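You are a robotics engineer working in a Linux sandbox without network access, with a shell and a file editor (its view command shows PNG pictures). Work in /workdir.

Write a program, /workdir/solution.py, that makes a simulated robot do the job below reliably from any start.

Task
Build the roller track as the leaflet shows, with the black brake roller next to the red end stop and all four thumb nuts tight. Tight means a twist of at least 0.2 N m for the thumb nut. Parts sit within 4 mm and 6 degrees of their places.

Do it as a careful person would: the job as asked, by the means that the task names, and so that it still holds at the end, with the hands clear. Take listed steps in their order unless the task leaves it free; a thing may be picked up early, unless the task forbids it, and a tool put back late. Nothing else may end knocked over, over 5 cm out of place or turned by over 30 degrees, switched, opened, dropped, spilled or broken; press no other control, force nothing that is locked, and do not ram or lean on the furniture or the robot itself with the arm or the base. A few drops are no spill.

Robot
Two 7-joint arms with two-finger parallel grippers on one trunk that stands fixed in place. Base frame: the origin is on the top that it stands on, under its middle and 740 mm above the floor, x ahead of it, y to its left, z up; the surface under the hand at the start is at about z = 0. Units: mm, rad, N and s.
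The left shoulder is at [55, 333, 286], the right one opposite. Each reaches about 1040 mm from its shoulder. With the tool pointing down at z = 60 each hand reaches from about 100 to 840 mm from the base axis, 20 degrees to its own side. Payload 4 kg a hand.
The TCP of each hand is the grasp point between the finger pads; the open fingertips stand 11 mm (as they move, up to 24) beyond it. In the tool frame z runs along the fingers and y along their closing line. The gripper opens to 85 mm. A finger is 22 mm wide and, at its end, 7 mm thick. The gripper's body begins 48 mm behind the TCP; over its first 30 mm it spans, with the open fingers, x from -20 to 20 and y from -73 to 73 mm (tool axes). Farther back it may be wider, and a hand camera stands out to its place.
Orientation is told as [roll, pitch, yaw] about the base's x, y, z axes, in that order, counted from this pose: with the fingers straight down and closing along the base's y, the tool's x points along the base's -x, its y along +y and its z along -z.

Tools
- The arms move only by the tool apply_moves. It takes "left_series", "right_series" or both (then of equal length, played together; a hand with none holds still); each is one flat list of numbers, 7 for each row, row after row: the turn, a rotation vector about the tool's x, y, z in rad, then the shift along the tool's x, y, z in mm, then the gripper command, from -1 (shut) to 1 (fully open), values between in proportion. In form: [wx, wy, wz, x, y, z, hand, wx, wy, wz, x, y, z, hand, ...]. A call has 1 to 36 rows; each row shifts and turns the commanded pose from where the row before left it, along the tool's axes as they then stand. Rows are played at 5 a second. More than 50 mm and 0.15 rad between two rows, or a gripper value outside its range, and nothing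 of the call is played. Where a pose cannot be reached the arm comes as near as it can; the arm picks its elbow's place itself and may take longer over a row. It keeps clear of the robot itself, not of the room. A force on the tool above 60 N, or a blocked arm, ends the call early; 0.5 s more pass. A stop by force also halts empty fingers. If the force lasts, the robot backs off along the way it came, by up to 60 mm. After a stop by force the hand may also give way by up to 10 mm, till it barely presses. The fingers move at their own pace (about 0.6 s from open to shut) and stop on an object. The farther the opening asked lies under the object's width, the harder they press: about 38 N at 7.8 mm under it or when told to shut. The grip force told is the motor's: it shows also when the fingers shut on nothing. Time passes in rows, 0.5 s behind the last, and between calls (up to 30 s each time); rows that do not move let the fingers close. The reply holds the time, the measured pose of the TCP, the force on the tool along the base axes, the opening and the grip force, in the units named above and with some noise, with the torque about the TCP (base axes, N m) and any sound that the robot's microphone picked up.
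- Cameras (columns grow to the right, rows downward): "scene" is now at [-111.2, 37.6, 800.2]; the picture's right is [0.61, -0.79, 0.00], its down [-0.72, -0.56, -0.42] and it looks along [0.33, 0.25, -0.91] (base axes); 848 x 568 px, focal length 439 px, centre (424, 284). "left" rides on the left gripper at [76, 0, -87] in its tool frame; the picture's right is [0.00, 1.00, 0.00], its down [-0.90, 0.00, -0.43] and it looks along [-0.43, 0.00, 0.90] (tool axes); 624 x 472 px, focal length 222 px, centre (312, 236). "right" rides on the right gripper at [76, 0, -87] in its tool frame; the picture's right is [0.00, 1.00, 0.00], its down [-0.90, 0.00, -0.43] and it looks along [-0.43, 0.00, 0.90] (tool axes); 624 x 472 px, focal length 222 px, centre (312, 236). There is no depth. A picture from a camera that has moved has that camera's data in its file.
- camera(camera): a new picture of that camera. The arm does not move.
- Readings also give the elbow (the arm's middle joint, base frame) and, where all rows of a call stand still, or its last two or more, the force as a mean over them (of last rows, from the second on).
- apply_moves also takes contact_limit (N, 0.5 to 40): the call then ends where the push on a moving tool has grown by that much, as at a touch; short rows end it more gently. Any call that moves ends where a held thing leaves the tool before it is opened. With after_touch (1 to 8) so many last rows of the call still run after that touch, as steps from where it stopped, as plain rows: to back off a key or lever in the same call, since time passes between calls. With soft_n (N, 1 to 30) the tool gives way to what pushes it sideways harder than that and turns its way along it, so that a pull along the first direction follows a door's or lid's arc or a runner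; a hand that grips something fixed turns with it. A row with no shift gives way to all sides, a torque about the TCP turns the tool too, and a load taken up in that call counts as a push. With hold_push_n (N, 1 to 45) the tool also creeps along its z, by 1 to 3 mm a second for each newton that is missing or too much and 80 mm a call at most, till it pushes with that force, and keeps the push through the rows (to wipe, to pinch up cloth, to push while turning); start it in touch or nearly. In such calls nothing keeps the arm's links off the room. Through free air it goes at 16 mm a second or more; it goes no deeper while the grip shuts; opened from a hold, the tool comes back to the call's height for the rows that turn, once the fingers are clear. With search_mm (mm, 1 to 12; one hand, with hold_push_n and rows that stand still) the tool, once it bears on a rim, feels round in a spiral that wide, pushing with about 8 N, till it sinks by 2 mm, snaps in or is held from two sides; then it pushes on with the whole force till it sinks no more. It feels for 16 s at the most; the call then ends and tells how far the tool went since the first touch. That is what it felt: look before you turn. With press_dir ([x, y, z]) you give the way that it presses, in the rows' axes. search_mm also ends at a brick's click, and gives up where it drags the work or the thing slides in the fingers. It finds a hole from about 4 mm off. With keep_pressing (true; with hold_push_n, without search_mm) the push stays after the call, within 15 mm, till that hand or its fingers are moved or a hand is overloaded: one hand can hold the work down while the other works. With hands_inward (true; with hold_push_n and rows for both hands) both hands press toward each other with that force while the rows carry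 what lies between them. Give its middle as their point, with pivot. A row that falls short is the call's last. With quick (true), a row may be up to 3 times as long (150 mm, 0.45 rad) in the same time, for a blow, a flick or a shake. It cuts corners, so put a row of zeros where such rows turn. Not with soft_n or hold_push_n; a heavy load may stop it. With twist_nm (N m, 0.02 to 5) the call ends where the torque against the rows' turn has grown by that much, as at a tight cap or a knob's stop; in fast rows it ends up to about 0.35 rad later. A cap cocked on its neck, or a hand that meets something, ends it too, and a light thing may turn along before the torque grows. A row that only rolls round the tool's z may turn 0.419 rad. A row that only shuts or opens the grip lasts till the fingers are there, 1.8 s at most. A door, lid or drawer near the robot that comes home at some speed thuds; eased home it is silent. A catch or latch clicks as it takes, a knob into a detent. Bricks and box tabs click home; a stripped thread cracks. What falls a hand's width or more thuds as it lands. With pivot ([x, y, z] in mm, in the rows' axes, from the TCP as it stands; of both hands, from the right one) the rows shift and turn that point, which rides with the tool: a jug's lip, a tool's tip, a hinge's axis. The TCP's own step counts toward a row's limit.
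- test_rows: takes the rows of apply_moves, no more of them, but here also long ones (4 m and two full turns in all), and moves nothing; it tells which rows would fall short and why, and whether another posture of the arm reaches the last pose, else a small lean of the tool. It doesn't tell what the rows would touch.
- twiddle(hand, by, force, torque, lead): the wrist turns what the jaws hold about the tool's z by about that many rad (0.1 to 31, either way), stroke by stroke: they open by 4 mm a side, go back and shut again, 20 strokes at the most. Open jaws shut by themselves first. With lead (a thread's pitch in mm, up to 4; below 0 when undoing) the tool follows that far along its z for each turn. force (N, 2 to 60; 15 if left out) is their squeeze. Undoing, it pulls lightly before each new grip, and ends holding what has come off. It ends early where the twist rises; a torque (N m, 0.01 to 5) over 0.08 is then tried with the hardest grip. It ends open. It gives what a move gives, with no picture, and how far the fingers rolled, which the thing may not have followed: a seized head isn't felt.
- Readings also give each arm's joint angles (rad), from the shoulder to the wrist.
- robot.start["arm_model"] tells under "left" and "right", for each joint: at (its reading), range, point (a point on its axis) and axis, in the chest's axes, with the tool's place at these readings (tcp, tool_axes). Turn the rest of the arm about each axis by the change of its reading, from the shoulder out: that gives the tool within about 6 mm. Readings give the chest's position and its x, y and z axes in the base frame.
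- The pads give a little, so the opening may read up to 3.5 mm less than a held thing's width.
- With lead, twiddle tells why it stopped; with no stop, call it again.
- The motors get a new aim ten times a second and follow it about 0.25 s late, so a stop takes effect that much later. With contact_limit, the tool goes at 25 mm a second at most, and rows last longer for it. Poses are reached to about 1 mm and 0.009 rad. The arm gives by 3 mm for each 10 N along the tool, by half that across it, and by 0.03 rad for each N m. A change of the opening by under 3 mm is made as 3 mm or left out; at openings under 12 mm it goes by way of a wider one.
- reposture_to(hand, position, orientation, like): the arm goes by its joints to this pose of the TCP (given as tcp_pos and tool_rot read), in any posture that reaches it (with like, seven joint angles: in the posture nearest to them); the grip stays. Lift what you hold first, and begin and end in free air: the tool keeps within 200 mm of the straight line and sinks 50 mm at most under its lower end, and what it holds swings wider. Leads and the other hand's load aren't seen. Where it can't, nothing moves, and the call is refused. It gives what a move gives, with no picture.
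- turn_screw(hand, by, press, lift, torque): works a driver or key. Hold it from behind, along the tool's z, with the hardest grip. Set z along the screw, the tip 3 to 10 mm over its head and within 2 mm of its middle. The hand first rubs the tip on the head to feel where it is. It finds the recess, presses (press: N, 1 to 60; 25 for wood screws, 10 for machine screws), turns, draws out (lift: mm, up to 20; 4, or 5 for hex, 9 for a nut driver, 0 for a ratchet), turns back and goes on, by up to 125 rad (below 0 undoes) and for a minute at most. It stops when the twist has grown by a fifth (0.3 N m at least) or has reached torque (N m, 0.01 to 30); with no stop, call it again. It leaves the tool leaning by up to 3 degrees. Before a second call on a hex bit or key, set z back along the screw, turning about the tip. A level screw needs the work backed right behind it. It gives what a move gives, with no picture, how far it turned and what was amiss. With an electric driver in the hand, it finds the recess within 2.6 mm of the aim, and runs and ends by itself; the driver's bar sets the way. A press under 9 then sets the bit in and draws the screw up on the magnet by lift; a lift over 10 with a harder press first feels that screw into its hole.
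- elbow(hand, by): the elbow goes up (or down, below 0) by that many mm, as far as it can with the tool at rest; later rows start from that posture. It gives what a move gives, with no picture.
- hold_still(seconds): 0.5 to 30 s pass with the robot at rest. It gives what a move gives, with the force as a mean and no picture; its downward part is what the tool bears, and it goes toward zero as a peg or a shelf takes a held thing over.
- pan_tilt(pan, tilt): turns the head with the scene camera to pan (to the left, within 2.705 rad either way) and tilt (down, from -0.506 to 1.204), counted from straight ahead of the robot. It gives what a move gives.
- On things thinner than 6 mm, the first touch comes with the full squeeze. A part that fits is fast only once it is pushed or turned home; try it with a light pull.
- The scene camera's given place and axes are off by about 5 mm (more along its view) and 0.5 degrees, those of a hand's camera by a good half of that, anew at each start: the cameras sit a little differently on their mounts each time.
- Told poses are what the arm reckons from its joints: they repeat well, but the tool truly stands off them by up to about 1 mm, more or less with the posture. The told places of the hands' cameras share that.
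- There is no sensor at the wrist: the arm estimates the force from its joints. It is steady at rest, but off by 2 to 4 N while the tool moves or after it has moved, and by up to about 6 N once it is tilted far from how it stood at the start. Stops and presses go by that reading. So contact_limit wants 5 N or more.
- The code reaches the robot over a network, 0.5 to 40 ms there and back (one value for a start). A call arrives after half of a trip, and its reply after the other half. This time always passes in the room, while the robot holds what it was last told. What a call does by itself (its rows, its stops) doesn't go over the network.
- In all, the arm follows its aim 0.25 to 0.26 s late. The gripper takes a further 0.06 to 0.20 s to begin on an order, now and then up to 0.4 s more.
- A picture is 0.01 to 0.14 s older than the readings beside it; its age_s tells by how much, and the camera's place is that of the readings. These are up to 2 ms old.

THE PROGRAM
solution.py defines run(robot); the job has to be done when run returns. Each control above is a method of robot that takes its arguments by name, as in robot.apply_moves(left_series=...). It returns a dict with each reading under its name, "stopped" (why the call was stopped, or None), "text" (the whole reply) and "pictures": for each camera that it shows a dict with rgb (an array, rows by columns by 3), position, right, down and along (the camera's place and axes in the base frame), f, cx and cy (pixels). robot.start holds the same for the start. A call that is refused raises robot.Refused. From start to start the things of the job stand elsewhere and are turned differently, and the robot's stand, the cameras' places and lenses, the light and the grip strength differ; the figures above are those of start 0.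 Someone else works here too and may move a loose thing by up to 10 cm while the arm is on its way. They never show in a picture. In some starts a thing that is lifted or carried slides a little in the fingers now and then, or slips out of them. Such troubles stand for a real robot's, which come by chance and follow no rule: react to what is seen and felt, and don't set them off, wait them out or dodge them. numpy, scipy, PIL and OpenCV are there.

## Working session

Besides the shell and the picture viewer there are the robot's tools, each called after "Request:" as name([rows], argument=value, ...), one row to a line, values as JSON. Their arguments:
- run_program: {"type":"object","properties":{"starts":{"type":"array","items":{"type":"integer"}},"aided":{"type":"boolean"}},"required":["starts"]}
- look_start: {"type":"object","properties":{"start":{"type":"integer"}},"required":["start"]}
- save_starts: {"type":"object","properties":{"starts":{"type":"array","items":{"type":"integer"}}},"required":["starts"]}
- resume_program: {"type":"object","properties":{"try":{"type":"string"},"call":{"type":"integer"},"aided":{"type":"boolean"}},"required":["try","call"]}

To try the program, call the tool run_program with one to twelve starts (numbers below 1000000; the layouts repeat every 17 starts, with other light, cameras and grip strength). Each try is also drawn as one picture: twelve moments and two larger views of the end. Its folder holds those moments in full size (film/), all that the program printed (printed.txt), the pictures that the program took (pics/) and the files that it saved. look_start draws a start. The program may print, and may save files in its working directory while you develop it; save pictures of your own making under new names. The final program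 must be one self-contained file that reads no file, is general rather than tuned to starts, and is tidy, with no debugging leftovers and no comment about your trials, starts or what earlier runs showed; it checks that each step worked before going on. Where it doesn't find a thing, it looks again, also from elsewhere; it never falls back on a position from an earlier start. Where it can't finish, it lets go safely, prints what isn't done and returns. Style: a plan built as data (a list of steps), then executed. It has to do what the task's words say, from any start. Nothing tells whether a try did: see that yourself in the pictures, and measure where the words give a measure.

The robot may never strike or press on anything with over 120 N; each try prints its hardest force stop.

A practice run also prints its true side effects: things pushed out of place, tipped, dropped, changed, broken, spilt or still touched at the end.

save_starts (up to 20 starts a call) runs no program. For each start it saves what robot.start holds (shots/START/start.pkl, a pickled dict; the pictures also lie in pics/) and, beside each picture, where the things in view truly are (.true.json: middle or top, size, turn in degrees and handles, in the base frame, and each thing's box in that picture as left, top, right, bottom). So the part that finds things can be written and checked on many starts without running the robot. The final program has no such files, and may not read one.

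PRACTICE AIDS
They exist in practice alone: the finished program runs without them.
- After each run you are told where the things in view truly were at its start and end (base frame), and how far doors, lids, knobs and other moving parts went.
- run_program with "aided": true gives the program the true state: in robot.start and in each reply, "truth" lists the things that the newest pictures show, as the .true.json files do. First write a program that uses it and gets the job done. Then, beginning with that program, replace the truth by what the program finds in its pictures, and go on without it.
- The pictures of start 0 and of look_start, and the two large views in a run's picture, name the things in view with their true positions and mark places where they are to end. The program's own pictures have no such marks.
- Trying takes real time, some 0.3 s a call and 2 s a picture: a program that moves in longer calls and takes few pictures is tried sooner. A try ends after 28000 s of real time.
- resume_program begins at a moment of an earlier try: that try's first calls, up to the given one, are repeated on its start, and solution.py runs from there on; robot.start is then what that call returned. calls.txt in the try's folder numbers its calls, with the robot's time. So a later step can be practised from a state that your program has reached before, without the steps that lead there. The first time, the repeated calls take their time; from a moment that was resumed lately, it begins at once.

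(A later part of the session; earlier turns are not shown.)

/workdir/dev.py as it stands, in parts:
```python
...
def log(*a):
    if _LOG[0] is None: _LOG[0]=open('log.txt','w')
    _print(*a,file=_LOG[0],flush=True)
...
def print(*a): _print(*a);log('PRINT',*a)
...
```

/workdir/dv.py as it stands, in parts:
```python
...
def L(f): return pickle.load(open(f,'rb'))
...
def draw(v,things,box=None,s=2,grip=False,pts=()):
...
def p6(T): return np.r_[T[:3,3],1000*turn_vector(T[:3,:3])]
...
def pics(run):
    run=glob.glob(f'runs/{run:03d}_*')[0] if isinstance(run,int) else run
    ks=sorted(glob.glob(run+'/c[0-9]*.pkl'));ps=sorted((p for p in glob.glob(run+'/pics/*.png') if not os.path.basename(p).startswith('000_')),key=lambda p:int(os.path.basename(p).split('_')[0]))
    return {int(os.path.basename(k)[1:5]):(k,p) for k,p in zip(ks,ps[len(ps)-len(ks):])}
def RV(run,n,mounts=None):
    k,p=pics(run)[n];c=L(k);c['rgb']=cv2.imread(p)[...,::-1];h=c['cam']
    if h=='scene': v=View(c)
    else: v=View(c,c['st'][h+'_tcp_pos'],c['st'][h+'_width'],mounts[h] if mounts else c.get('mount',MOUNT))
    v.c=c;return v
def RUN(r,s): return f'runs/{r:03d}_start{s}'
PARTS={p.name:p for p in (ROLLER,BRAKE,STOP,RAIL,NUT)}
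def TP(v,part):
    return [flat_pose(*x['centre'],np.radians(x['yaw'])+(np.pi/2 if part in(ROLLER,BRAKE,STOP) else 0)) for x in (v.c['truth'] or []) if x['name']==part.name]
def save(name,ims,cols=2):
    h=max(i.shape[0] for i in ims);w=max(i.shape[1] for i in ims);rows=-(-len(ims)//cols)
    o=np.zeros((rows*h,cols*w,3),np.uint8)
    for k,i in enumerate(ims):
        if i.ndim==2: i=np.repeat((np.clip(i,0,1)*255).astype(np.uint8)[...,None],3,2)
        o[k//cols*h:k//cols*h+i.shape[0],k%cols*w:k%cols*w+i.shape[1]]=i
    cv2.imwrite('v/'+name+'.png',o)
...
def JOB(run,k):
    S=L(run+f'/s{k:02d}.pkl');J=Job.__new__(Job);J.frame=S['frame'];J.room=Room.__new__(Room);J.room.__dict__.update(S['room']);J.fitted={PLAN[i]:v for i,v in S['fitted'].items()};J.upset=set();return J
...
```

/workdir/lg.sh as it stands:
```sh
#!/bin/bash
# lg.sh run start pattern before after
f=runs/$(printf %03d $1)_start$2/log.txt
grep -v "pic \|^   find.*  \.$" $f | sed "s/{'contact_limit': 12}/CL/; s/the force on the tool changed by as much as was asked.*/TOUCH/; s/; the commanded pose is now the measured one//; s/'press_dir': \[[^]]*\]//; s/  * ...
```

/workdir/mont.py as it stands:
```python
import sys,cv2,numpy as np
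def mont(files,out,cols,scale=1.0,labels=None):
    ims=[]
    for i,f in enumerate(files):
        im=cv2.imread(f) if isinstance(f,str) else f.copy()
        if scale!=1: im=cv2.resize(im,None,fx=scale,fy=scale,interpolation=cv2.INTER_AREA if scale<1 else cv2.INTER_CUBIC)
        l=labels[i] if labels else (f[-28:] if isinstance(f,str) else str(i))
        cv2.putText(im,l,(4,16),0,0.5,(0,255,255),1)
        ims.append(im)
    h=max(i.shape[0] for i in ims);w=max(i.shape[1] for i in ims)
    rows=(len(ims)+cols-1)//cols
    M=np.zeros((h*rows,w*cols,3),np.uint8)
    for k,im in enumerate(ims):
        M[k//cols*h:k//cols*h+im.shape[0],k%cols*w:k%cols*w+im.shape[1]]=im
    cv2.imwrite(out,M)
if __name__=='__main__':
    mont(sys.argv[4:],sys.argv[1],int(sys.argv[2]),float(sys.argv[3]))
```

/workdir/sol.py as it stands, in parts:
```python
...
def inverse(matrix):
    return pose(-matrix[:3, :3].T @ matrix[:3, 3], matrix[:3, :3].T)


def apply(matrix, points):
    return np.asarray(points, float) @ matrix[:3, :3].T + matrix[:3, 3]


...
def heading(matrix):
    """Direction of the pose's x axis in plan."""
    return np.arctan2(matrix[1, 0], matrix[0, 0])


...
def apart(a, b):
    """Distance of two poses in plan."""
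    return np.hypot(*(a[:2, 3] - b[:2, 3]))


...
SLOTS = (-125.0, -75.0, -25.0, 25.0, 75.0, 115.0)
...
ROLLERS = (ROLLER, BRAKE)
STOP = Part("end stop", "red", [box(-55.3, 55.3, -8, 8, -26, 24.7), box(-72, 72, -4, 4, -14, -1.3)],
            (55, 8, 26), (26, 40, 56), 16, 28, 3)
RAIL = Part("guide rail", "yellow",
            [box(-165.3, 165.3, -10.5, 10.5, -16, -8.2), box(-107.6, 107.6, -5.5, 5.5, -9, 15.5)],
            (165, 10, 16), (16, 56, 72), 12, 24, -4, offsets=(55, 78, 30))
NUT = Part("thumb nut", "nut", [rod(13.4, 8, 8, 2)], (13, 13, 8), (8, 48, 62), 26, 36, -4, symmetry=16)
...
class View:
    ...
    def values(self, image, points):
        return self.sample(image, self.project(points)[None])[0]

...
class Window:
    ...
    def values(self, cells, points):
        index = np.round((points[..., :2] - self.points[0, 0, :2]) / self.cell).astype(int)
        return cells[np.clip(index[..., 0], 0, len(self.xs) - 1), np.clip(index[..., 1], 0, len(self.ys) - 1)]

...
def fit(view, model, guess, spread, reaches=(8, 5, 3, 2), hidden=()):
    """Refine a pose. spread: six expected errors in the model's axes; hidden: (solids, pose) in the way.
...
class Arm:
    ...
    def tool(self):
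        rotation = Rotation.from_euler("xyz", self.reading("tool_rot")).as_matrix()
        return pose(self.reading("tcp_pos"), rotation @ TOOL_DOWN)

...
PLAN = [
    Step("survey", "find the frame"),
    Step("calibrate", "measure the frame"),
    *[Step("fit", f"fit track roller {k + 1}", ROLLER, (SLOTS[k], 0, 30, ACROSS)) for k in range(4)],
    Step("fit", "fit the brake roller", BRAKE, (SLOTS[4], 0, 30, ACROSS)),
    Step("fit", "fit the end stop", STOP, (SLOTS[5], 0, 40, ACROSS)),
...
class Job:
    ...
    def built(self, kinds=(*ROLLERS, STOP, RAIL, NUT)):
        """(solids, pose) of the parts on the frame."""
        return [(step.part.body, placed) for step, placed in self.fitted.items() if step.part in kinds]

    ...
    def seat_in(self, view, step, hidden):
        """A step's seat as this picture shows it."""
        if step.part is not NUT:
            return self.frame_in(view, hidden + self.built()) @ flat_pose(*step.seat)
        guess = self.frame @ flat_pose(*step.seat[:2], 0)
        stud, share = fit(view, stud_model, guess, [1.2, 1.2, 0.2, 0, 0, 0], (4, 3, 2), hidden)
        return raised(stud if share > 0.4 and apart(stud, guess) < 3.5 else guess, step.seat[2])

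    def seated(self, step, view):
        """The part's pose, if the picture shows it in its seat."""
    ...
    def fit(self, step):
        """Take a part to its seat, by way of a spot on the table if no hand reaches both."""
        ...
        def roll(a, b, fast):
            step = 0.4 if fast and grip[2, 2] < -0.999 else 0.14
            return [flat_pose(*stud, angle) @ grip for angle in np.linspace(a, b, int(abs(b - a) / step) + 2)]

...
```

```bash
cd /workdir && cat src/20_view.py src/40_fit.py
```

```text
# ---------------------------------------------------------------- pictures

HUES = {"blue": (-1, 0, 1), "not_blue": (1, 0, -1), "yellow": (1, 0, -1), "red": (1, -1, 0)}


def ramp(value, low, high):
    return np.clip((value - low) / (high - low), 0, 1)


class View:
    """A picture with its camera's pose and with colour maps that take the green mat as reference."""

    def __init__(self, picture, tcp=None, width=None, mount=MOUNT):
        """A hand's picture comes with the TCP's position, the opening and the camera's true mount."""
        axes = Rotation.from_matrix(np.stack([picture[name] for name in ("right", "down", "along")], 1))
        self.camera, self.tool, self.width = pose(picture["position"], axes.as_matrix()), None, width
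        if tcp is not None:
            self.tool = pose(tcp, axes.as_matrix() @ MOUNT[:3, :3].T)
            self.camera = self.tool @ mount
        self.focal = picture["f"]
        self.centre = np.array([picture["cx"], picture["cy"]]) - 0.5
        self.rgb = np.asarray(picture["rgb"], np.float32)
        self.shape = self.rgb.shape[:2]
        self.sights = [self]  # with any picture from beside it that adds depth
        self.found = {}       # part: where it lies in this picture
        self.outdated = []    # places that a later picture has shown

    def project(self, points, camera=None):
        local = apply(inverse(self.camera if camera is None else camera), points)
        return self.centre + self.focal * local[..., :2] / np.maximum(local[..., 2:], 1e-3)

    def on_level(self, pixels, z):
        plane = (np.asarray(pixels, float) - self.centre) / self.focal
        ray = np.concatenate([plane, np.ones_like(plane[..., :1])], -1) @ self.camera[:3, :3].T
        return self.camera[:3, 3] + ray * (z - self.camera[2, 3]) / np.minimum(ray[..., 2:], -1e-3)

    @staticmethod
    def sample(image, pixels):
        """Bilinear values at an array (rows, columns, 2) of pixels; zero outside the picture."""
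        pixels = np.clip(pixels, -9, 9999).astype(np.float32)
        return cv2.remap(image, pixels[..., 0], pixels[..., 1], cv2.INTER_LINEAR)

    def values(self, image, points):
        return self.sample(image, self.project(points)[None])[0]

    @cached_property
    def smooth(self):
        return cv2.GaussianBlur(self.rgb, (0, 0), 0.7)

    @cached_property
    def tones(self):
        """Logarithmic redness, blueness and brightness; all three are zero on the mat."""
        log = np.log(self.smooth + 4)
        tones = np.stack([log[..., 0] - log[..., 1], log[..., 2] - log[..., 1], log[..., 1]], -1)
        few = tones[::3, ::3].reshape(-1, 3)
        mat = np.array([-0.29, -0.12, 4.7])
        for spread in ([0.13, 0.13, 1.0], [0.06, 0.06, 0.8], [0.05, 0.05, 0.7]):
            near = (np.abs(few - mat) < spread).all(1)
            if near.sum() > 200:
                mat = np.median(few[near], 0)
        return np.moveaxis(tones - mat.astype(np.float32), -1, 0)

    @cached_property
    def free(self):
        """One where the gripper does not hide the scene."""
        free = np.ones(self.shape, np.float32)
        if self.tool is not None:
            for solid in gripper_solids(self.width):
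                hull = cv2.convexHull(self.project(apply(self.tool, solid)).astype(np.float32))
                cv2.fillConvexPoly(free, np.round(hull).astype(np.int32), 0)
        return free

    @cached_property
    def mat(self):
        red, blue, light = self.tones
        return ramp(np.hypot(red, blue), 0.19, 0.11) * ramp(light, -1.6, -1.2)

    @cached_property
    def neutral(self):
        red, blue, _ = self.tones
        return ramp(np.hypot(red - 0.24, blue - 0.16), 0.21, 0.12)

    @cached_property
    def metal(self):
        return self.neutral * ramp(self.tones[2], -0.7, -0.4)

    @cached_property
    def black(self):
        return self.neutral * ramp(self.tones[2], -0.15, -0.5)

    @cached_property
    def yellow(self):
        red, blue, _ = self.tones
        return ramp(blue, -0.2, -0.5) * ramp(red, 0.85, 0.65) * ramp(red, 0.1, 0.25)

    @cached_property
    def red(self):
        return ramp(self.tones[0], 0.6, 0.9)

    @cached_property
    def blue(self):
        return ramp(self.tones[1], 0.33, 0.5) * ramp(self.tones[0], 0.3, 0.15)

    @cached_property
    def nut(self):
        return self.neutral * ramp(self.tones[2], 0.5, 0.1)

    @cached_property
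    def dark(self):
        """All of a nut: its shaded faces take on the mat's hue."""
        return np.maximum(self.nut, ramp(self.tones[2], -0.85, -1.15))

    @cached_property
    def brass(self):
        red, blue, light = self.tones
        return ramp(blue - 0.3 * ramp(light, 0.3, 0.7), 0.02, -0.2) * ramp(red, 0.15, 0.3)

    def colour(self, name):
        return 1 - getattr(self, name[4:]) if name.startswith("not_") else getattr(self, name)

    @staticmethod
    def contrast(name, inside, outside):
        """Strength of an edge of that colour. Strong colours go by hue alone, which shadows don't mislead."""
        if name not in HUES:
            return np.linalg.norm(inside - outside, axis=-1)
        return np.maximum((inside - outside) @ HUES[name], 0)


# ---------------------------------------------------------------- fitting outlines

def hulls_of(view, solids, placed, camera=None):
    """For each convex solid in front of the camera: its outline's corners in the model and in pixels."""
    to_camera = inverse(view.camera if camera is None else camera) @ placed
    for solid in solids:
        if apply(to_camera, solid)[:, 2].min() > 15:
            pixels = view.project(apply(placed, solid), camera)
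            order = cv2.convexHull(pixels.astype(np.float32), returnPoints=False)[:, 0]
            yield solid[order], pixels[order]


def silhouette(view, things, grow=0):
    """Mask of (solids, pose) pairs."""
    mask = np.zeros(view.shape, np.float32)
    for solids, placed in things:
        for _, pixels in hulls_of(view, solids, placed):
            cv2.fillConvexPoly(mask, np.round(np.clip(pixels, -9999, 9999) * 8).astype(np.int32), 1, shift=3)
    return cv2.dilate(mask, np.ones((2 * grow + 1,) * 2, np.uint8)) if grow else mask


def outline(view, solids, placed, clear, spacing=3.0):
    """Points along the visible outline of a model, with their outward normals in the picture."""
    hulls = list(hulls_of(view, solids, placed))
    points, normals, owners = [np.zeros((0, 3))], [np.zeros((0, 2))], [np.zeros(0, int)]
    for index, (corners, pixels) in enumerate(hulls):
        sides = np.roll(pixels, -1, 0) - pixels
        lengths = np.hypot(*sides.T) + 1e-9
        marks = np.concatenate([[0], np.cumsum(lengths)])
        at = np.arange(spacing / 2, marks[-1], max(spacing, marks[-1] / 600))
        side = np.searchsorted(marks, at) - 1
        share = ((at - marks[side]) / lengths[side])[:, None]
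        points.append(corners[side] * (1 - share) + np.roll(corners, -1, 0)[side] * share)
        normals.append(sides[side, ::-1] * [1, -1] / lengths[side, None])
        owners.append(np.full(len(at), index))
    points, normals, owners = map(np.concatenate, (points, normals, owners))
    if not len(points):
        return points, normals
    at = view.project(apply(placed, points))
    keep = view.sample(clear, at[None])[0] > 0.99
    keep &= (at > 4).all(1) & (at < np.array(view.shape[::-1]) - 5).all(1)
    for index, (_, pixels) in enumerate(hulls):
        sides = np.roll(pixels, -1, 0) - pixels
        outward = sides[:, ::-1] * [1, -1] / (np.hypot(*sides.T)[:, None] + 1e-9)
        covered = ((at + normals) @ outward.T - (pixels * outward).sum(1)).max(1) < 0
        keep &= ~covered | (owners == index)
    return points[keep], normals[keep]


class Edges:
    """Where the outline of a model was met in one picture."""

    def __init__(self, view, solids, placed, colour, reach, hidden=None):
        clear = view.free if hidden is None else view.free * (1 - hidden)
        clear = cv2.erode(clear, np.ones((5, 5), np.uint8))
        points, normals = outline(view, solids, placed, clear)
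        self.view, self.expected = view, len(points)
        self.points, self.normals, self.targets = points, normals, normals
        if not len(points):
            return
        steps = np.arange(-reach - 2.5, reach + 2.6, 0.5)
        pixels = view.project(apply(placed, points))
        lines = pixels[:, None] + steps[None, :, None] * normals[:, None]
        tint = view.sample(view.smooth, lines)
        slope = view.contrast(colour, tint[:, 4:-6], tint[:, 6:-4])
        member, shown = view.sample(view.colour(colour), lines), view.sample(clear, lines)
        inside, outside = member[:, 1:-9], member[:, 9:-1]
        score = np.sqrt(slope) * inside * (1 - outside * (0.6 if colour == "metal" else 1.0)) * shown[:, 5:-5]
        score *= 1 - 0.4 * (steps[5:-5] / reach) ** 2
        rows, best = np.arange(len(points)), score.argmax(1)
        good = score[rows, best] > 0.9
        last = slope.shape[1] - 2
        for _ in range(2):
            best = np.clip(best, 1, last)
            best = best + np.stack([slope[rows, best + k] for k in (-1, 0, 1)]).argmax(0) - 1
        best = np.clip(best, 1, last)
        left, middle, right = (slope[rows, best + k] for k in (-1, 0, 1))
        fine = np.clip(0.5 * (left - right) / np.minimum(left - 2 * middle + right, -1e-6), -1, 1)
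        found = pixels + (steps[5:-5][best] + 0.5 * fine)[:, None] * normals
        self.points, self.normals, self.targets = points[good], normals[good], found[good]

    def misfit(self, placed, camera=None):
        return ((self.view.project(apply(placed, self.points), camera) - self.targets) * self.normals).sum(1)

    def hits(self, placed, camera=None):
        return int((np.abs(self.misfit(placed, camera)) < 1.0).sum())


def solve(misfit, spread, start, scale, worth=150):
    """Robust least squares for parameters that are expected within spread of zero.

    Neighbouring edge points share their errors, so all together count as worth points at most."""
    x = np.array(start, float) / spread
    for _ in range(5):
        residual = misfit(x * spread)
        slopes = np.stack([misfit((x + 1e-3 * unit) * spread) - residual for unit in np.eye(len(x))], 1) / 1e-3
        weight = worth / max(worth, len(residual)) / (1 + (residual / scale) ** 2) ** 1.5
        x -= np.linalg.solve((slopes.T * weight) @ slopes + np.eye(len(x)), slopes.T @ (weight * residual) + x)
    return x * spread


def fit(view, model, guess, spread, reaches=(8, 5, 3, 2), hidden=()):
    """Refine a pose. spread: six expected errors in the model's axes; hidden: (solids, pose) in the way.

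    Returns the pose, and the share of its visible outline that the pictures bear out."""
    spread = np.maximum(spread, 1e-5)
    layers = [(sight, silhouette(sight, hidden, 1), *layer)
              for sight in view.sights for layer in model(apply(inverse(guess), sight.camera[:3, 3]))]
    step, edges = np.zeros(6), []
    for reach in reaches:
        placed = guess @ nudge(step)
        edges = [Edges(sight, solids, placed, colour, reach, np.maximum(covered, silhouette(sight, [(before, placed)])))
                 for sight, covered, colour, solids, before in layers]
        step = solve(lambda x: np.concatenate([e.misfit(guess @ nudge(x)) for e in edges]), spread, step, reach / 3)
    placed = guess @ nudge(step)
    return placed, sum(e.hits(placed) for e in edges) / (8 + sum(e.expected for e in edges))


def slid(view, part, placed, reach, hidden=()):
    """Slide a long part along itself to where its shape covers the most of its colour."""
    evidence = (view.colour(part.colour) - 0.5) * view.free * (1 - silhouette(view, hidden))
    poses = [placed @ flat_pose(shift, 0, 0) for shift in sorted(np.arange(-reach, reach + 1, 3.0), key=abs)]
    scores = np.array([(silhouette(view, [(part.solids, moved)]) * evidence).sum() for moved in poses])
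    return poses[np.argmax(scores > scores.max() - 0.005 * abs(scores.max()) - 1)]


def filling(view, part, placed, hidden=()):
    """How much of the part's visible shape has its colour."""
    filled, area = 0.0, 3.0
    for sight in view.sights:
        shape = silhouette(sight, [(part.solids, placed)]) * sight.free * (1 - silhouette(sight, hidden))
        colour = sight.colour(part.colour)
        if NUT in (part, part.upright):
            colour = colour - 3 * sight.brass if part is UPSIDE_DOWN else np.maximum(colour, sight.brass)
        filled, area = filled + (shape * colour).sum(), area + shape.sum()
    return float(filled / area)


def stop_end_votes(views, frame):
    """Above zero if the narrow last tooth is at the frame's +x end."""
    votes = 0.0
    for view in views:
        slope = np.hypot(*[np.linalg.norm(np.gradient(view.smooth, axis=k), axis=2) for k in (0, 1)])
        for x, sign in ((109.8, 1), (-130.2, 1), (-109.8, -1), (130.2, -1)):
            for y in (-BAR_Y, BAR_Y):
                points = apply(frame, grid(x + np.arange(-1.5, 1.6, 0.5), y + np.arange(-6, 7, 2), [BAR_TOP]))
                if view.values(view.free, points).min() > 0.9:
                    votes += sign * (np.log(2 + view.values(slope, points).reshape(7, 7).mean(1).max()) - 2)
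    return votes


def calibrate(views, frame, doubt):
    """Find the error of a hand camera's mount together with the frame's pose, which is doubt mm off."""
    spread = np.array([4, 4, 7, 0.006, 0.006, 0.006, doubt, doubt, 0.3, 1e-4, 1e-4, doubt / 200]
                      + [0.3, 0.3, 0.3, 7e-4, 7e-4, 7e-4] * len(views))
    start = [view.camera for view in views]
    x, edges = np.zeros(len(spread)), []

    def cameras(x):
        return [camera @ nudge(x[:6]) @ nudge(x[12 + 6 * i:18 + 6 * i]) for i, camera in enumerate(start)]

    def misfit(x):
        placed = frame @ nudge(x[6:12])
        return np.concatenate([e.misfit(placed, camera) for e, camera in zip(edges, cameras(x))])

    for reach in (10, 8, 5, 3, 2, 2):
        edges = [Edges(view, FRAME_TOPS, frame @ nudge(x[6:12]), "metal", reach) for view in views]
        x = solve(misfit, spread, x, reach / 3, 200 * len(views))
        for view, camera in zip(views, cameras(x)):
            view.camera = camera
    share = (np.abs(misfit(x)) < 1).sum() / max(1, sum(e.expected for e in edges))
    for view, camera in zip(views, start):
        view.camera = camera
    return nudge(x[:6]), frame @ nudge(x[6:12]), share
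```

```bash
cd /workdir && cat > t2.py <<'EOF'
from dv import *
import sys
for s in map(int,sys.argv[2:]):
    run=RUN(int(sys.argv[1]),s);F=L(run+'/s03.pkl')['frame'];print('start',s)
    last=None
    for f in sorted(glob.glob(run+'/c[0-9]*.pkl')):
        c=L(f);o={}
        for x in c['truth'] or []:
            p=apply(inverse(F),x['centre'])
            if x['name'] in PARTS and x['name']!='thumb nut' and abs(p[0])<180 and abs(p[1])<80 and p[2]<66 and p[2]>25:
                k=('R%+d'%np.sign(p[1])) if x['name']=='guide rail' else 'x%d'%min(SLOTS,key=lambda q:abs(q-p[0]))
                o[k]=p
        if last is None: last={}
        ch={k:p for k,p in o.items() if k not in last or np.abs(p-last[k]).max()>1.2}
        if ch: print('  ',f[-8:-4],' '.join(f'{k}:{p[0]:.0f},{p[1]:.1f},{p[2]:.0f}' for k,p in ch.items()))
        last.update(ch)
EOF
python3 t2.py 29 17 18 24 26; ./lg.sh 29 24 "not in its seat" 12 0;./lg.sh 29 26 "not in its seat" 12 0
```

```text
start 17
   0035 x-125:-126,1.4,30
   0051 x-75:-75,0.3,30
   0069 x-25:-25,0.2,30
   0090 x25:25,-0.9,30
   0108 x75:75,-1.0,30
   0126 x115:115,-0.1,40
   0161 R+1:-0,69.1,60
start 18
   0034 x-125:-124,0.9,30
   0049 x-75:-75,0.9,30
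   0071 x-25:-25,-1.2,30
   0089 x25:26,-0.2,30
   0105 x75:77,0.7,30
   0121 x115:116,-0.3,40
   0138 R+1:-0,68.8,56
   0161 R-1:1,-69.2,60
start 24
   0035 x-125:-125,-0.2,30
   0053 x-75:-75,-1.2,30
   0072 x-25:-24,-0.2,30
   0088 x25:25,0.8,30
   0106 x75:75,0.8,30
   0123 x115:116,0.8,40
   0201 R+1:-0,67.8,56
   0229 R-1:2,-68.2,56
   0509 x115:116,-2.2,40
start 26
   0036 x-125:-125,-0.4,30
   0053 x-75:-74,-0.3,30
   0070 x-25:-25,-0.3,30
   0092 x25:25,0.8,30
   0109 x75:76,-1.2,30
   0126 x115:116,0.9,40
   0146 R+1:-0,67.8,56
   0168 R-1:1,-69.2,60
   0198 R-1:0,-68.2,56
   0522 x115:116,-1.1,40
 [135 l 3 t=164.7] [374. 155.3 108.5] w 12.1 25.0 F [-0.5 -0.5 -2.4] Tz -0.05 q [ 0.3 0.5 -0.3 0.8] 
 [136 l 5 t=166.2] CL [374.6 154.8 87.6] w 12.1 24.3 F [-1.3 -2.2 0.9] Tz 0.11 q [ 0.3 0.5 -0.3 0.7] 
 [137 l 1 t=166.9] CL [375.5 155.7 86.3] w 12.1 25.2 F [-0.9 -1.3 1.5] Tz 0.16 q [ 0.3 0.5 -0.3 0.7] 
 [138 l 2 t=168.0] CL [376. 156.4 85.2] w 12.1 24.9 F [ 0. -1.5 0. ] Tz 0.1 q [ 0.3 0.5 -0.3 0.7] stopped in row 2 (left hand): TOUCH
 [139 l 4 t=169.3] {'hold_push_n': 8, } [375.9 156. 85.4] w 12.1 24.7 F [0.4 1.3 7. ] Tz 0.13 q [ 0.3 0.5 -0.3 0.7] 
 [140 l 4 t=181.8] {'hold_push_n': 8, , 'search_mm': 4} [380.1 158.5 79.5] w 12.1 24.5 F [ 0.1 0.3 -0.9] Tz -0.02 q [ 0.2 0.5 -0.4 0.8] the left tool went since the first touch: [4.1, 2.5, -
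 [141 l 1 t=182.9] [380.2 158.2 79.7] w 24.4 0.1 F [-0.4 -1.2 -1.2] Tz -0.04 q [ 0.2 0.5 -0.4 0.8] 
 [142 l 2 t=183.8] [379.6 157.8 114.3] w 24.4 0.0 F [ 0.6 -0.9 -1.8] Tz -0.04 q [ 0.2 0.4 -0.4 0.9] 
 [144 l 4 t=185.1] [269.6 163.2 128.8] w 24.4 0.1 F [-0.7 -1.6 -0.8] Tz 0.0 q [ 0.2 0.2 -0.5 0.8] 
 [146 l 4 t=186.5] [380.4 158.2 114.2] w 24.4 0.0 F [-0.9 -0.4 -0.1] Tz -0.15 q [ 0.1 0.4 -0.4 0.9] 
 seat_in [-0.5 -0.1 -0.4 0. 0. 1.1]
 seated fit guide rail 1 NONE err [-52.8 -41.2 47. ] -1.0
PRINT fit guide rail 1: the guide rail is not in its seat
 [160 l 1 t=210.2] [236.9 14.9 106.9] w 11.8 36.8 F [ 1.5 -1.2 -0.8] Tz 0.13 q [ 0.7 0.5 -0.4 0.2] 
 [161 l 3 t=211.4] [236.9 14.2 105.6] w 11.8 36.2 F [-0.1 -0.3 -1.4] Tz 0.06 q [ 0.8 0.5 -0.4 0.2] 
 [162 l 3 t=212.7] [237.4 14.1 106.5] w 11.8 37.0 F [-0.4 -1.2 -1.4] Tz 0.03 q [ 0.8 0.5 -0.4 0.2] 
 [163 l 5 t=214.9] CL [237.7 14.3 84.7] w 11.8 36.1 F [ 1.3 -0.4 -1.8] Tz -0.02 q [ 0.8 0.5 -0.4 0.2] 
 [164 l 1 t=215.8] CL [236.5 14.6 85.7] w 11.8 36.9 F [ 1.7 0.1 -1.7] Tz 0.09 q [ 0.8 0.5 -0.4 0.2] 
 [165 l 3 t=217.4] CL [236.2 14.4 79.2] w 11.8 36.9 F [ 0.6 -1.3 -1. ] Tz 0.08 q [ 0.8 0.5 -0.4 0.2] stopped in row 3 (left hand): TOUCH
 [166 l 1 t=218.5] [236.4 14.7 79.2] w 24.1 0.1 F [ 1. -0.2 -0.7] Tz 0.1 q [ 0.8 0.5 -0.4 0.2] 
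 [167 l 2 t=219.6] [236.2 14.9 114. ] w 24.1 0.1 F [ 0.2 -0.1 -0.7] Tz 0.02 q [ 0.7 0.5 -0.4 0.2] 
 [169 l 4 t=221.3] [346.7 15.3 128.8] w 24.1 0.0 F [ 0.7 0.5 -0.5] Tz 0.06 q [ 0.5 0.5 -0.4 0.5] 
 [171 l 4 t=223.0] [236.2 15. 114.1] w 24.1 0.1 F [ 1. -0.8 -0.2] Tz 0.06 q [ 0.7 0.5 -0.4 0.2] 
 seat_in [0. 0. 0. 0. 0. 0.]
 seated fit guide rail 2 NONE err [ 1.2 1.1 -4. ] -0.1
PRINT fit guide rail 2: the guide rail is not in its seat
```

```bash
cd /workdir && cat > t3.py <<'EOF'
from dv import *
import sys
for run in sorted(glob.glob('runs/0*')):
    if not os.path.exists(run+'/s03.pkl'): continue
    F=L(run+'/s03.pkl')['frame'];last={};roll={};out=[]
    for f in sorted(glob.glob(run+'/c[0-9]*.pkl')):
        c=L(f)
        if c.get('load'): continue
        for x in c['truth'] or []:
            p=apply(inverse(F),x['centre'])
            if 'roller' in x['name'] and x['name'] in PARTS and abs(p[0])<130 and abs(p[1])<10 and abs(p[2]-30)<2: roll[round(p[0]/25)]=p[1]
            if x['name']=='guide rail' and abs(p[0])<10 and abs(abs(p[1])-68)<6 and 50<p[2]<80:
                k=np.sign(p[1])
                if k not in last or abs(p[2]-last[k][2])>1.2:
                    last[k]=p;out.append(f"[x{p[0]:+.1f} out{abs(p[1])-68:+.1f} z{p[2]:.0f} yaw{(x['yaw']-np.degrees(heading(F))+90)%180-90:+.1f} roll{max([k*v for v in roll.values()]+[-9]):+.1f}]")
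    print(run[5:],' '.join(out))
EOF
python3 t3.py
```

```text
012_start13 [x-0.1 out-0.0 z56 yaw-0.1 roll-0.8] [x+0.6 out-1.0 z56 yaw-0.1 roll+1.2]
013_start0 
013_start1 [x-0.4 out+0.5 z56 yaw+0.0 roll+1.5] [x+1.6 out-1.5 z56 yaw+0.0 roll-0.5]
013_start12 [x-1.5 out-1.0 z56 yaw-0.1 roll+1.2] [x-1.7 out-0.0 z56 yaw-0.1 roll+0.1]
013_start14 
013_start15 
013_start2 [x+0.8 out+1.1 z56 yaw-0.1 roll+0.4] [x-0.5 out+0.9 z56 yaw-0.1 roll+0.8]
013_start3 [x-0.6 out-0.4 z60 yaw+0.1 roll+1.6] [x-0.6 out+1.6 z56 yaw+0.1 roll+1.6] [x-0.5 out-0.6 z56 yaw+0.1 roll+0.5]
013_start4 [x-0.1 out-0.9 z56 yaw-0.1 roll+1.3] [x+1.5 out-1.1 z56 yaw-0.1 roll+1.1]
013_start5 [x+1.1 out-0.4 z56 yaw+0.0 roll+1.6] [x+1.1 out-0.6 z56 yaw+0.0 roll+0.4]
013_start7 [x+0.9 out+1.1 z56 yaw+0.1 roll+1.1] [x+1.2 out-0.1 z56 yaw+0.1 roll+1.0]
013_start8 [x-0.3 out+0.9 z56 yaw+0.0 roll+1.9] [x+0.7 out-0.9 z56 yaw+0.0 roll+0.1]
013_start9 [x+1.7 out-0.0 z56 yaw-0.2 roll+0.8] [x+1.3 out+1.0 z56 yaw-0.2 roll+0.8]
015_start10 [x+0.8 out-1.1 z56 yaw-0.0 roll+1.0] [x-0.2 out+1.1 z60 yaw-0.0 roll+1.1] [x-0.2 out+0.1 z56 yaw-0.0 roll+1.1]
015_start11 [x+0.3 out-1.0 z56 yaw+0.2 roll+1.0] [x+1.6 out+1.0 z56 yaw+0.2 roll+1.2]
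015_start14 [x+0.3 out-0.7 z56 yaw+0.0 roll+0.8] [x+3.1 out+2.1 z67 yaw-1.0 roll+0.8]
015_start15 [x+0.2 out-0.9 z56 yaw-0.0 roll-0.8] [x+0.2 out+0.7 z56 yaw-0.0 roll+1.5]
015_start16 [x+0.9 out+0.9 z60 yaw-0.0 roll+1.0] [x+1.8 out-0.9 z56 yaw-0.0 roll+0.1] [x+0.9 out+0.9 z56 yaw-0.0 roll+1.0]
015_start19 [x-0.0 out+0.5 z56 yaw-0.2 roll+0.9]
015_start20 [x-0.9 out-0.1 z56 yaw+0.2 roll+0.2]
015_start25 [x+0.8 out-0.9 z56 yaw+0.0 roll+0.1] [x+0.8 out-0.1 z56 yaw+0.0 roll+0.9]
015_start29 [x+1.8 out-0.9 z56 yaw-0.2 roll+0.6] [x-0.7 out+0.9 z56 yaw-0.2 roll+0.8]
015_start6 [x+0.3 out+1.0 z56 yaw-0.1 roll+1.3] [x-1.0 out-0.0 z56 yaw-0.1 roll+0.0]
029_start17 [x-0.3 out+1.1 z60 yaw-0.1 roll+1.4]
029_start18 [x-0.4 out+0.8 z56 yaw-0.1 roll+0.9] [x+0.5 out+1.2 z60 yaw-0.1 roll+1.2]
029_start21 [x-0.9 out-1.3 z56 yaw-0.0 roll+0.7] [x+0.1 out+0.3 z56 yaw-0.0 roll+1.4]
029_start22 [x-0.3 out+1.2 z56 yaw+0.1 roll+1.2] [x-0.1 out+0.8 z56 yaw+0.1 roll+0.9]
029_start24 [x-0.2 out-0.2 z56 yaw-0.0 roll+0.8] [x+1.8 out+0.2 z56 yaw-0.0 roll+1.2]
029_start26 [x-0.1 out-0.2 z56 yaw+0.1 roll+0.8] [x+1.1 out+1.2 z60 yaw+0.1 roll+1.2] [x+0.1 out+0.2 z56 yaw+0.1 roll+1.2]
029_start36 [x+1.0 out-0.2 z56 yaw+0.1 roll+0.7] [x+0.1 out+1.2 z56 yaw+0.1 roll+1.2]
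029_start37 [x-1.1 out-0.1 z56 yaw-0.0 roll+0.9] [x-1.1 out-0.9 z56 yaw-0.0 roll+0.1]
029_start47 [x+0.1 out+1.2 z56 yaw-0.1 roll+0.3] [x+1.9 out-0.2 z56 yaw-0.1 roll+0.9]
029_start48 [x+0.3 out-0.6 z56 yaw+0.1 roll+0.7] [x+1.3 out+1.0 z56 yaw+0.1 roll+0.6]
```

```bash
cd /workdir && cat > t4.py <<'EOF'
from dv import *
import sys
def stereo(run,a,b):
    v=RV(run,a);v.sights.append(RV(run,b));return v
def chk(run,k,a,b):
    J=JOB(run,k);v=stereo(run,a,b);step=PLAN[k];part=RAIL
    hidden=J.built((*ROLLERS,STOP,NUT));seat=J.seat_in(v,step,[])
    p1,s1=fit(v,part.model,seat,[1,0.7,2,0.001,0.004,0.003],(4,3,2),hidden)
    p2,s2=fit(v,part.model,seat,[3,2,3,0.001,0.04,0.02],hidden=hidden)
    p3,s3=fit(v,part.model,seat,[1,0.7,3,0.001,0.04,0.003],hidden=hidden)
    t=min(TP(v,RAIL),key=lambda t:apart(t,seat))
    print(run[5:],a,'true z',t[2,3],'| %.2f'%s1,p6(inverse(seat)@p1)[[0,1,2,4]],'| %.2f'%s2,p6(inverse(seat)@p2)[[0,1,2,4]],'| %.2f'%s3,p6(inverse(seat)@p3)[[0,1,2,4]],J.seated(step,v) is not None)
    return v,p1,p2
import re
ims=[]
for s in (17,18,21,22,24,26,36,37,47,48):
    run=RUN(29,s);k=None;pp=[]
    for l in open(run+'/log.txt'):
        m=re.match(r'== (\d+)',l)
        if m: k=int(m[1])
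        m=re.match(r'\s+\[(\d+) pic',l)
        if m: pp.append(int(m[1]))
        if k in(8,9) and l.strip().startswith('seated') and pp[-1]-pp[-2]==2:
            try: v,p1,p2=chk(run,k,pp[-2],pp[-1])
            except Exception as e: print(run,e);continue
            if (s,pp[-2]) in((17,170),(17,161)): ims+=[draw(x,[(RAIL.solids,p1)],s=1) for x in v.sights]
save('a',ims)
EOF
python3 t4.py
```

```text
029_start17 161 true z 60.0 | 0.74 [-1.13  0.61  2.32  5.55] | 0.84 [-0.8   0.7   3.94 23.29] | 0.85 [-0.78  0.68  3.95 23.66] False
029_start17 170 true z 60.0 | 0.83 [-1.38  0.5   2.68  4.33] | 0.85 [-1.09  0.57  4.05 17.38] | 0.85 [-1.02  0.54  4.08 18.61] True
029_start18 138 true z 56.0 | 0.77 [-0.1   0.51 -0.03 -0.64] | 0.78 [-0.12  0.57 -0.03 -0.99] | 0.78 [-0.13  0.5   0.04 -1.67] True
029_start18 161 true z 60.0 | 0.82 [ 1.53 -0.84  2.21 -4.68] | 0.94 [  1.24  -0.74   3.73 -20.73] | 0.94 [  1.15  -0.73   3.75 -21.08] False
029_start21 149 true z 56.0 | 0.80 [ 0.14 -0.83 -0.21  0.99] | 0.80 [ 0.14 -0.87 -0.24  1.78] | 0.80 [ 0.15 -0.81 -0.3   2.24] True
029_start21 172 true z 56.0 | 0.90 [ 0.27 -0.86  0.14  1.01] | 0.93 [ 0.49 -0.87  0.06  1.74] | 0.91 [ 0.27 -0.86  0.09  1.75] True
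029_start22 144 true z 56.0 | 0.92 [0.37 0.72 0.59 0.42] | 0.94 [0.41 0.76 0.44 1.95] | 0.93 [0.38 0.72 0.52 1.09] True
029_start22 167 true z 56.0 | 0.94 [ 0.26 -0.75  0.7   0.16] | 0.94 [ 0.27 -0.76  0.7   0.21] | 0.94 [ 0.26 -0.74  0.72  0.03] True
029_start24 143 true z 9.0 | 0.04 [-0.    0.32  2.12 -0.94] | 0.06 [ 4.3   0.36  1.58 -9.78] | 0.05 [  0.05   0.1    1.6  -10.18] False
029_start24 201 true z 56.0 | 0.85 [ 0.59 -0.95  0.37  0.34] | 0.85 [ 0.6  -0.98  0.4   0.27] | 0.85 [ 0.58 -0.95  0.39 -0.  ] True
029_start24 229 true z 56.0 | 0.91 [ 1.38 -0.37  1.07 -0.06] | 0.90 [ 2.04 -0.4   1.01  1.6 ] | 0.90 [ 1.38 -0.37  1.11 -0.22] True
029_start26 146 true z 56.0 | 0.69 [-1.02 -0.83  0.76  1.08] | 0.69 [-1.07 -2.38  2.5  14.27] | 0.70 [-1.03 -0.85  0.77  1.48] True
029_start26 168 true z 60.0 | 0.83 [ 0.17 -0.71  3.46  5.91] | 0.95 [ 0.79 -0.61  4.88 26.06] | 0.96 [ 0.76 -0.59  4.88 25.72] False
029_start26 177 true z 60.0 | 0.89 [ 0.16 -1.    2.56  6.93] | 0.95 [ 0.53 -0.92  3.91 23.88] | 0.95 [ 0.51 -0.89  3.91 23.86] False
029_start26 198 true z 56.0 | 0.95 [-0.54  0.31 -0.12  0.93] | 0.96 [-0.53  0.33 -0.08  1.38] | 0.96 [-0.53  0.31 -0.09  1.29] True
029_start36 151 true z 56.0 | 0.86 [-0.87  0.45  0.04  1.79] | 0.86 [-0.88  0.46  0.06  2.39] | 0.87 [-0.83  0.41  0.16  3.35] True
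029_start36 172 true z 56.0 | 0.93 [-0.18 -1.04  0.13  2.31] | 0.93 [-0.24 -1.05  0.15  3.22] | 0.92 [-0.21 -1.04  0.18  3.28] True
029_start37 142 true z 56.0 | 0.61 [ 0.38 -1.1   1.06 -1.05] | 0.64 [  0.13  -2.47   2.67 -13.95] | 0.62 [ 0.33 -1.18  1.25 -2.5 ] True
029_start37 168 true z 56.0 | 0.88 [-0.23  0.57 -0.6  -1.02] | 0.86 [-0.23  0.59 -0.55 -1.52] | 0.86 [-0.24  0.57 -0.58 -1.54] True
029_start47 143 true z 56.0 | 0.88 [ 0.04  0.89 -0.09 -0.73] | 0.88 [ 0.02  0.94 -0.1  -1.16] | 0.88 [ 0.01  0.89 -0.03 -1.77] True
029_start47 168 true z 56.0 | 0.95 [ 2.01  0.17  0.31 -0.19] | 0.95 [2.03 0.14 0.28 0.38] | 0.95 [ 2.01  0.18  0.31 -0.26] True
029_start48 151 true z 56.0 | 0.86 [-1.25 -1.15 -0.59  2.32] | 0.87 [-1.27 -1.18 -0.42  4.23] | 0.87 [-1.19 -1.15 -0.4   4.9 ] True
029_start48 191 true z 56.0 | 0.91 [ 1.09 -1.06 -0.45  3.09] | 0.92 [ 1.15 -1.09 -0.37  4.63] | 0.92 [ 1.12 -1.05 -0.33  4.77] True
```

```bash
cd /workdir && W=260 ./lg.sh 29 24 "not in its seat" 24 0; cat > t5.py <<'EOF'
from dv import *
run=RUN(29,24);P=pics(run);ks=[k for k in P if 120<k<147];print(ks)
ims=[]
for k in ks[-4:]:
    v=RV(run,k);F=v.c['frame'];print(k,[(apply(inverse(F),x['centre']).round(1),x['yaw'],x.get('tilt')) for x in v.c['truth'] if x['name']=='guide rail'])
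    ims.append(draw(v,[(RAIL.solids,v.tool@v.c['load'][1])] if v.c.get('load') else [],s=1))
save('a',ims)
EOF
python3 t5.py
```

```text
 choose left -2.05 [246.9 -95.4 14.6 175.8 0. ] lean -0.0 off -55 relay False
 [125 l 5 t=154.6] [ 302.8 -101.3 108.1] w 24.4 0.0 F [-1.5 -1.5 -2. ] Tz -0.03 q [ 1.1 0.7 0. -0.9] 
 find guide rail 0.94 [247.1 -94.1 16.4 175.6 0. ] err [ 0.1 -0.1 0.4] -0.4; 0.61 [ 309.9 -38.6 15. -178.7 0. ] err [28.9 2.4 -1. ] 0.3 .
 choose left -2.50 [247.1 -94.1 16.4 175.6 0. ] lean -0.0 off -55 relay False
 [128 l 2 t=155.9] [303.3 -99.1 66.7] w 24.0 0.0 F [ 0.1 -1.8 -0.1] Tz 0.1 q [ 1.1 0.7 0. -0.9] 
 [129 l 6 t=157.6] CL [303.7 -99.4 37.6] w 24.0 0.0 F [ 0.2 -1.1 -1.1] Tz 0.13 q [ 1.1 0.8 0. -0.9] 
 [130 l 1 t=158.5] [303.6 -99.4 37.6] w 12.1 25.0 F [-0.4 -0.8 -1.5] Tz 0.09 q [ 1.1 0.8 0. -0.9] 
 measure_load [-56.7 0. 21.3 -0.1 4.4 3.9] change [-0. 0.1 4.4] err [ 0.1 -0. 0.4] 0.4
 [132 l 18 t=162.7] [351.3 112.4 121.3] w 12.1 24.9 F [-0.5 -1.6 -2. ] Tz 0.13 q [ 0.4 0.4 -0.4 0.7] 
 measure_load [-14.3 0.5 22.9 -0.3 23.6 -0.3] change [-42.4 -1.7 19.2] err [ -0.4 -42.2 -1.5] 0.1
 seat_in [0.6 0.4 0.1 0. 0. 0.8]
 [134 l 2 t=163.6] [375.5 154. 105.1] w 12.1 25.2 F [ 0.9 -2.2 -3.2] Tz 0.12 q [ 0.3 0.5 -0.3 0.8] 
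 [135 l 3 t=164.7] [374. 155.3 108.5] w 12.1 25.0 F [-0.5 -0.5 -2.4] Tz -0.05 q [ 0.3 0.5 -0.3 0.8] 
 [136 l 5 t=166.2] CL [374.6 154.8 87.6] w 12.1 24.3 F [-1.3 -2.2 0.9] Tz 0.11 q [ 0.3 0.5 -0.3 0.7] 
 [137 l 1 t=166.9] CL [375.5 155.7 86.3] w 12.1 25.2 F [-0.9 -1.3 1.5] Tz 0.16 q [ 0.3 0.5 -0.3 0.7] 
 [138 l 2 t=168.0] CL [376. 156.4 85.2] w 12.1 24.9 F [ 0. -1.5 0. ] Tz 0.1 q [ 0.3 0.5 -0.3 0.7] stopped in row 2 (left hand): TOUCH
 [139 l 4 t=169.3] {'hold_push_n': 8, } [375.9 156. 85.4] w 12.1 24.7 F [0.4 1.3 7. ] Tz 0.13 q [ 0.3 0.5 -0.3 0.7] 
 [140 l 4 t=181.8] {'hold_push_n': 8, , 'search_mm': 4} [380.1 158.5 79.5] w 12.1 24.5 F [ 0.1 0.3 -0.9] Tz -0.02 q [ 0.2 0.5 -0.4 0.8] the left tool went since the first touch: [4.1, 2.5, -6.0] | stopped in row 4 (left hand): it sank and bears again, or is he
 [141 l 1 t=182.9] [380.2 158.2 79.7] w 24.4 0.1 F [-0.4 -1.2 -1.2] Tz -0.04 q [ 0.2 0.5 -0.4 0.8] 
 [142 l 2 t=183.8] [379.6 157.8 114.3] w 24.4 0.0 F [ 0.6 -0.9 -1.8] Tz -0.04 q [ 0.2 0.4 -0.4 0.9] 
 [144 l 4 t=185.1] [269.6 163.2 128.8] w 24.4 0.1 F [-0.7 -1.6 -0.8] Tz 0.0 q [ 0.2 0.2 -0.5 0.8] 
 [146 l 4 t=186.5] [380.4 158.2 114.2] w 24.4 0.0 F [-0.9 -0.4 -0.1] Tz -0.15 q [ 0.1 0.4 -0.4 0.9] 
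 seat_in [-0.5 -0.1 -0.4 0. 0. 1.1]
 seated fit guide rail 1 NONE err [-52.8 -41.2 47. ] -1.0
PRINT fit guide rail 1: the guide rail is not in its seat
[123, 126, 131, 133, 143, 145]
131 [(array([211.8, -24.2,  16. ]), 1.0, 0), (array([265.8, -58.2,  16. ]), -5.0, 0)]
133 [(array([211.8, -24.2,  16. ]), 1.0, 0), (array([  1.8,  45.8, 100. ]), -90.0, 1)]
143 [(array([211.8, -24.2,  16. ]), 1.0, 0), (array([-41.2, 120.8,   9. ]), -89.0, 101)]
145 [(array([211.8, -24.2,  16. ]), 1.0, 0), (array([-41.2, 120.8,   9. ]), -89.0, 101)]
```

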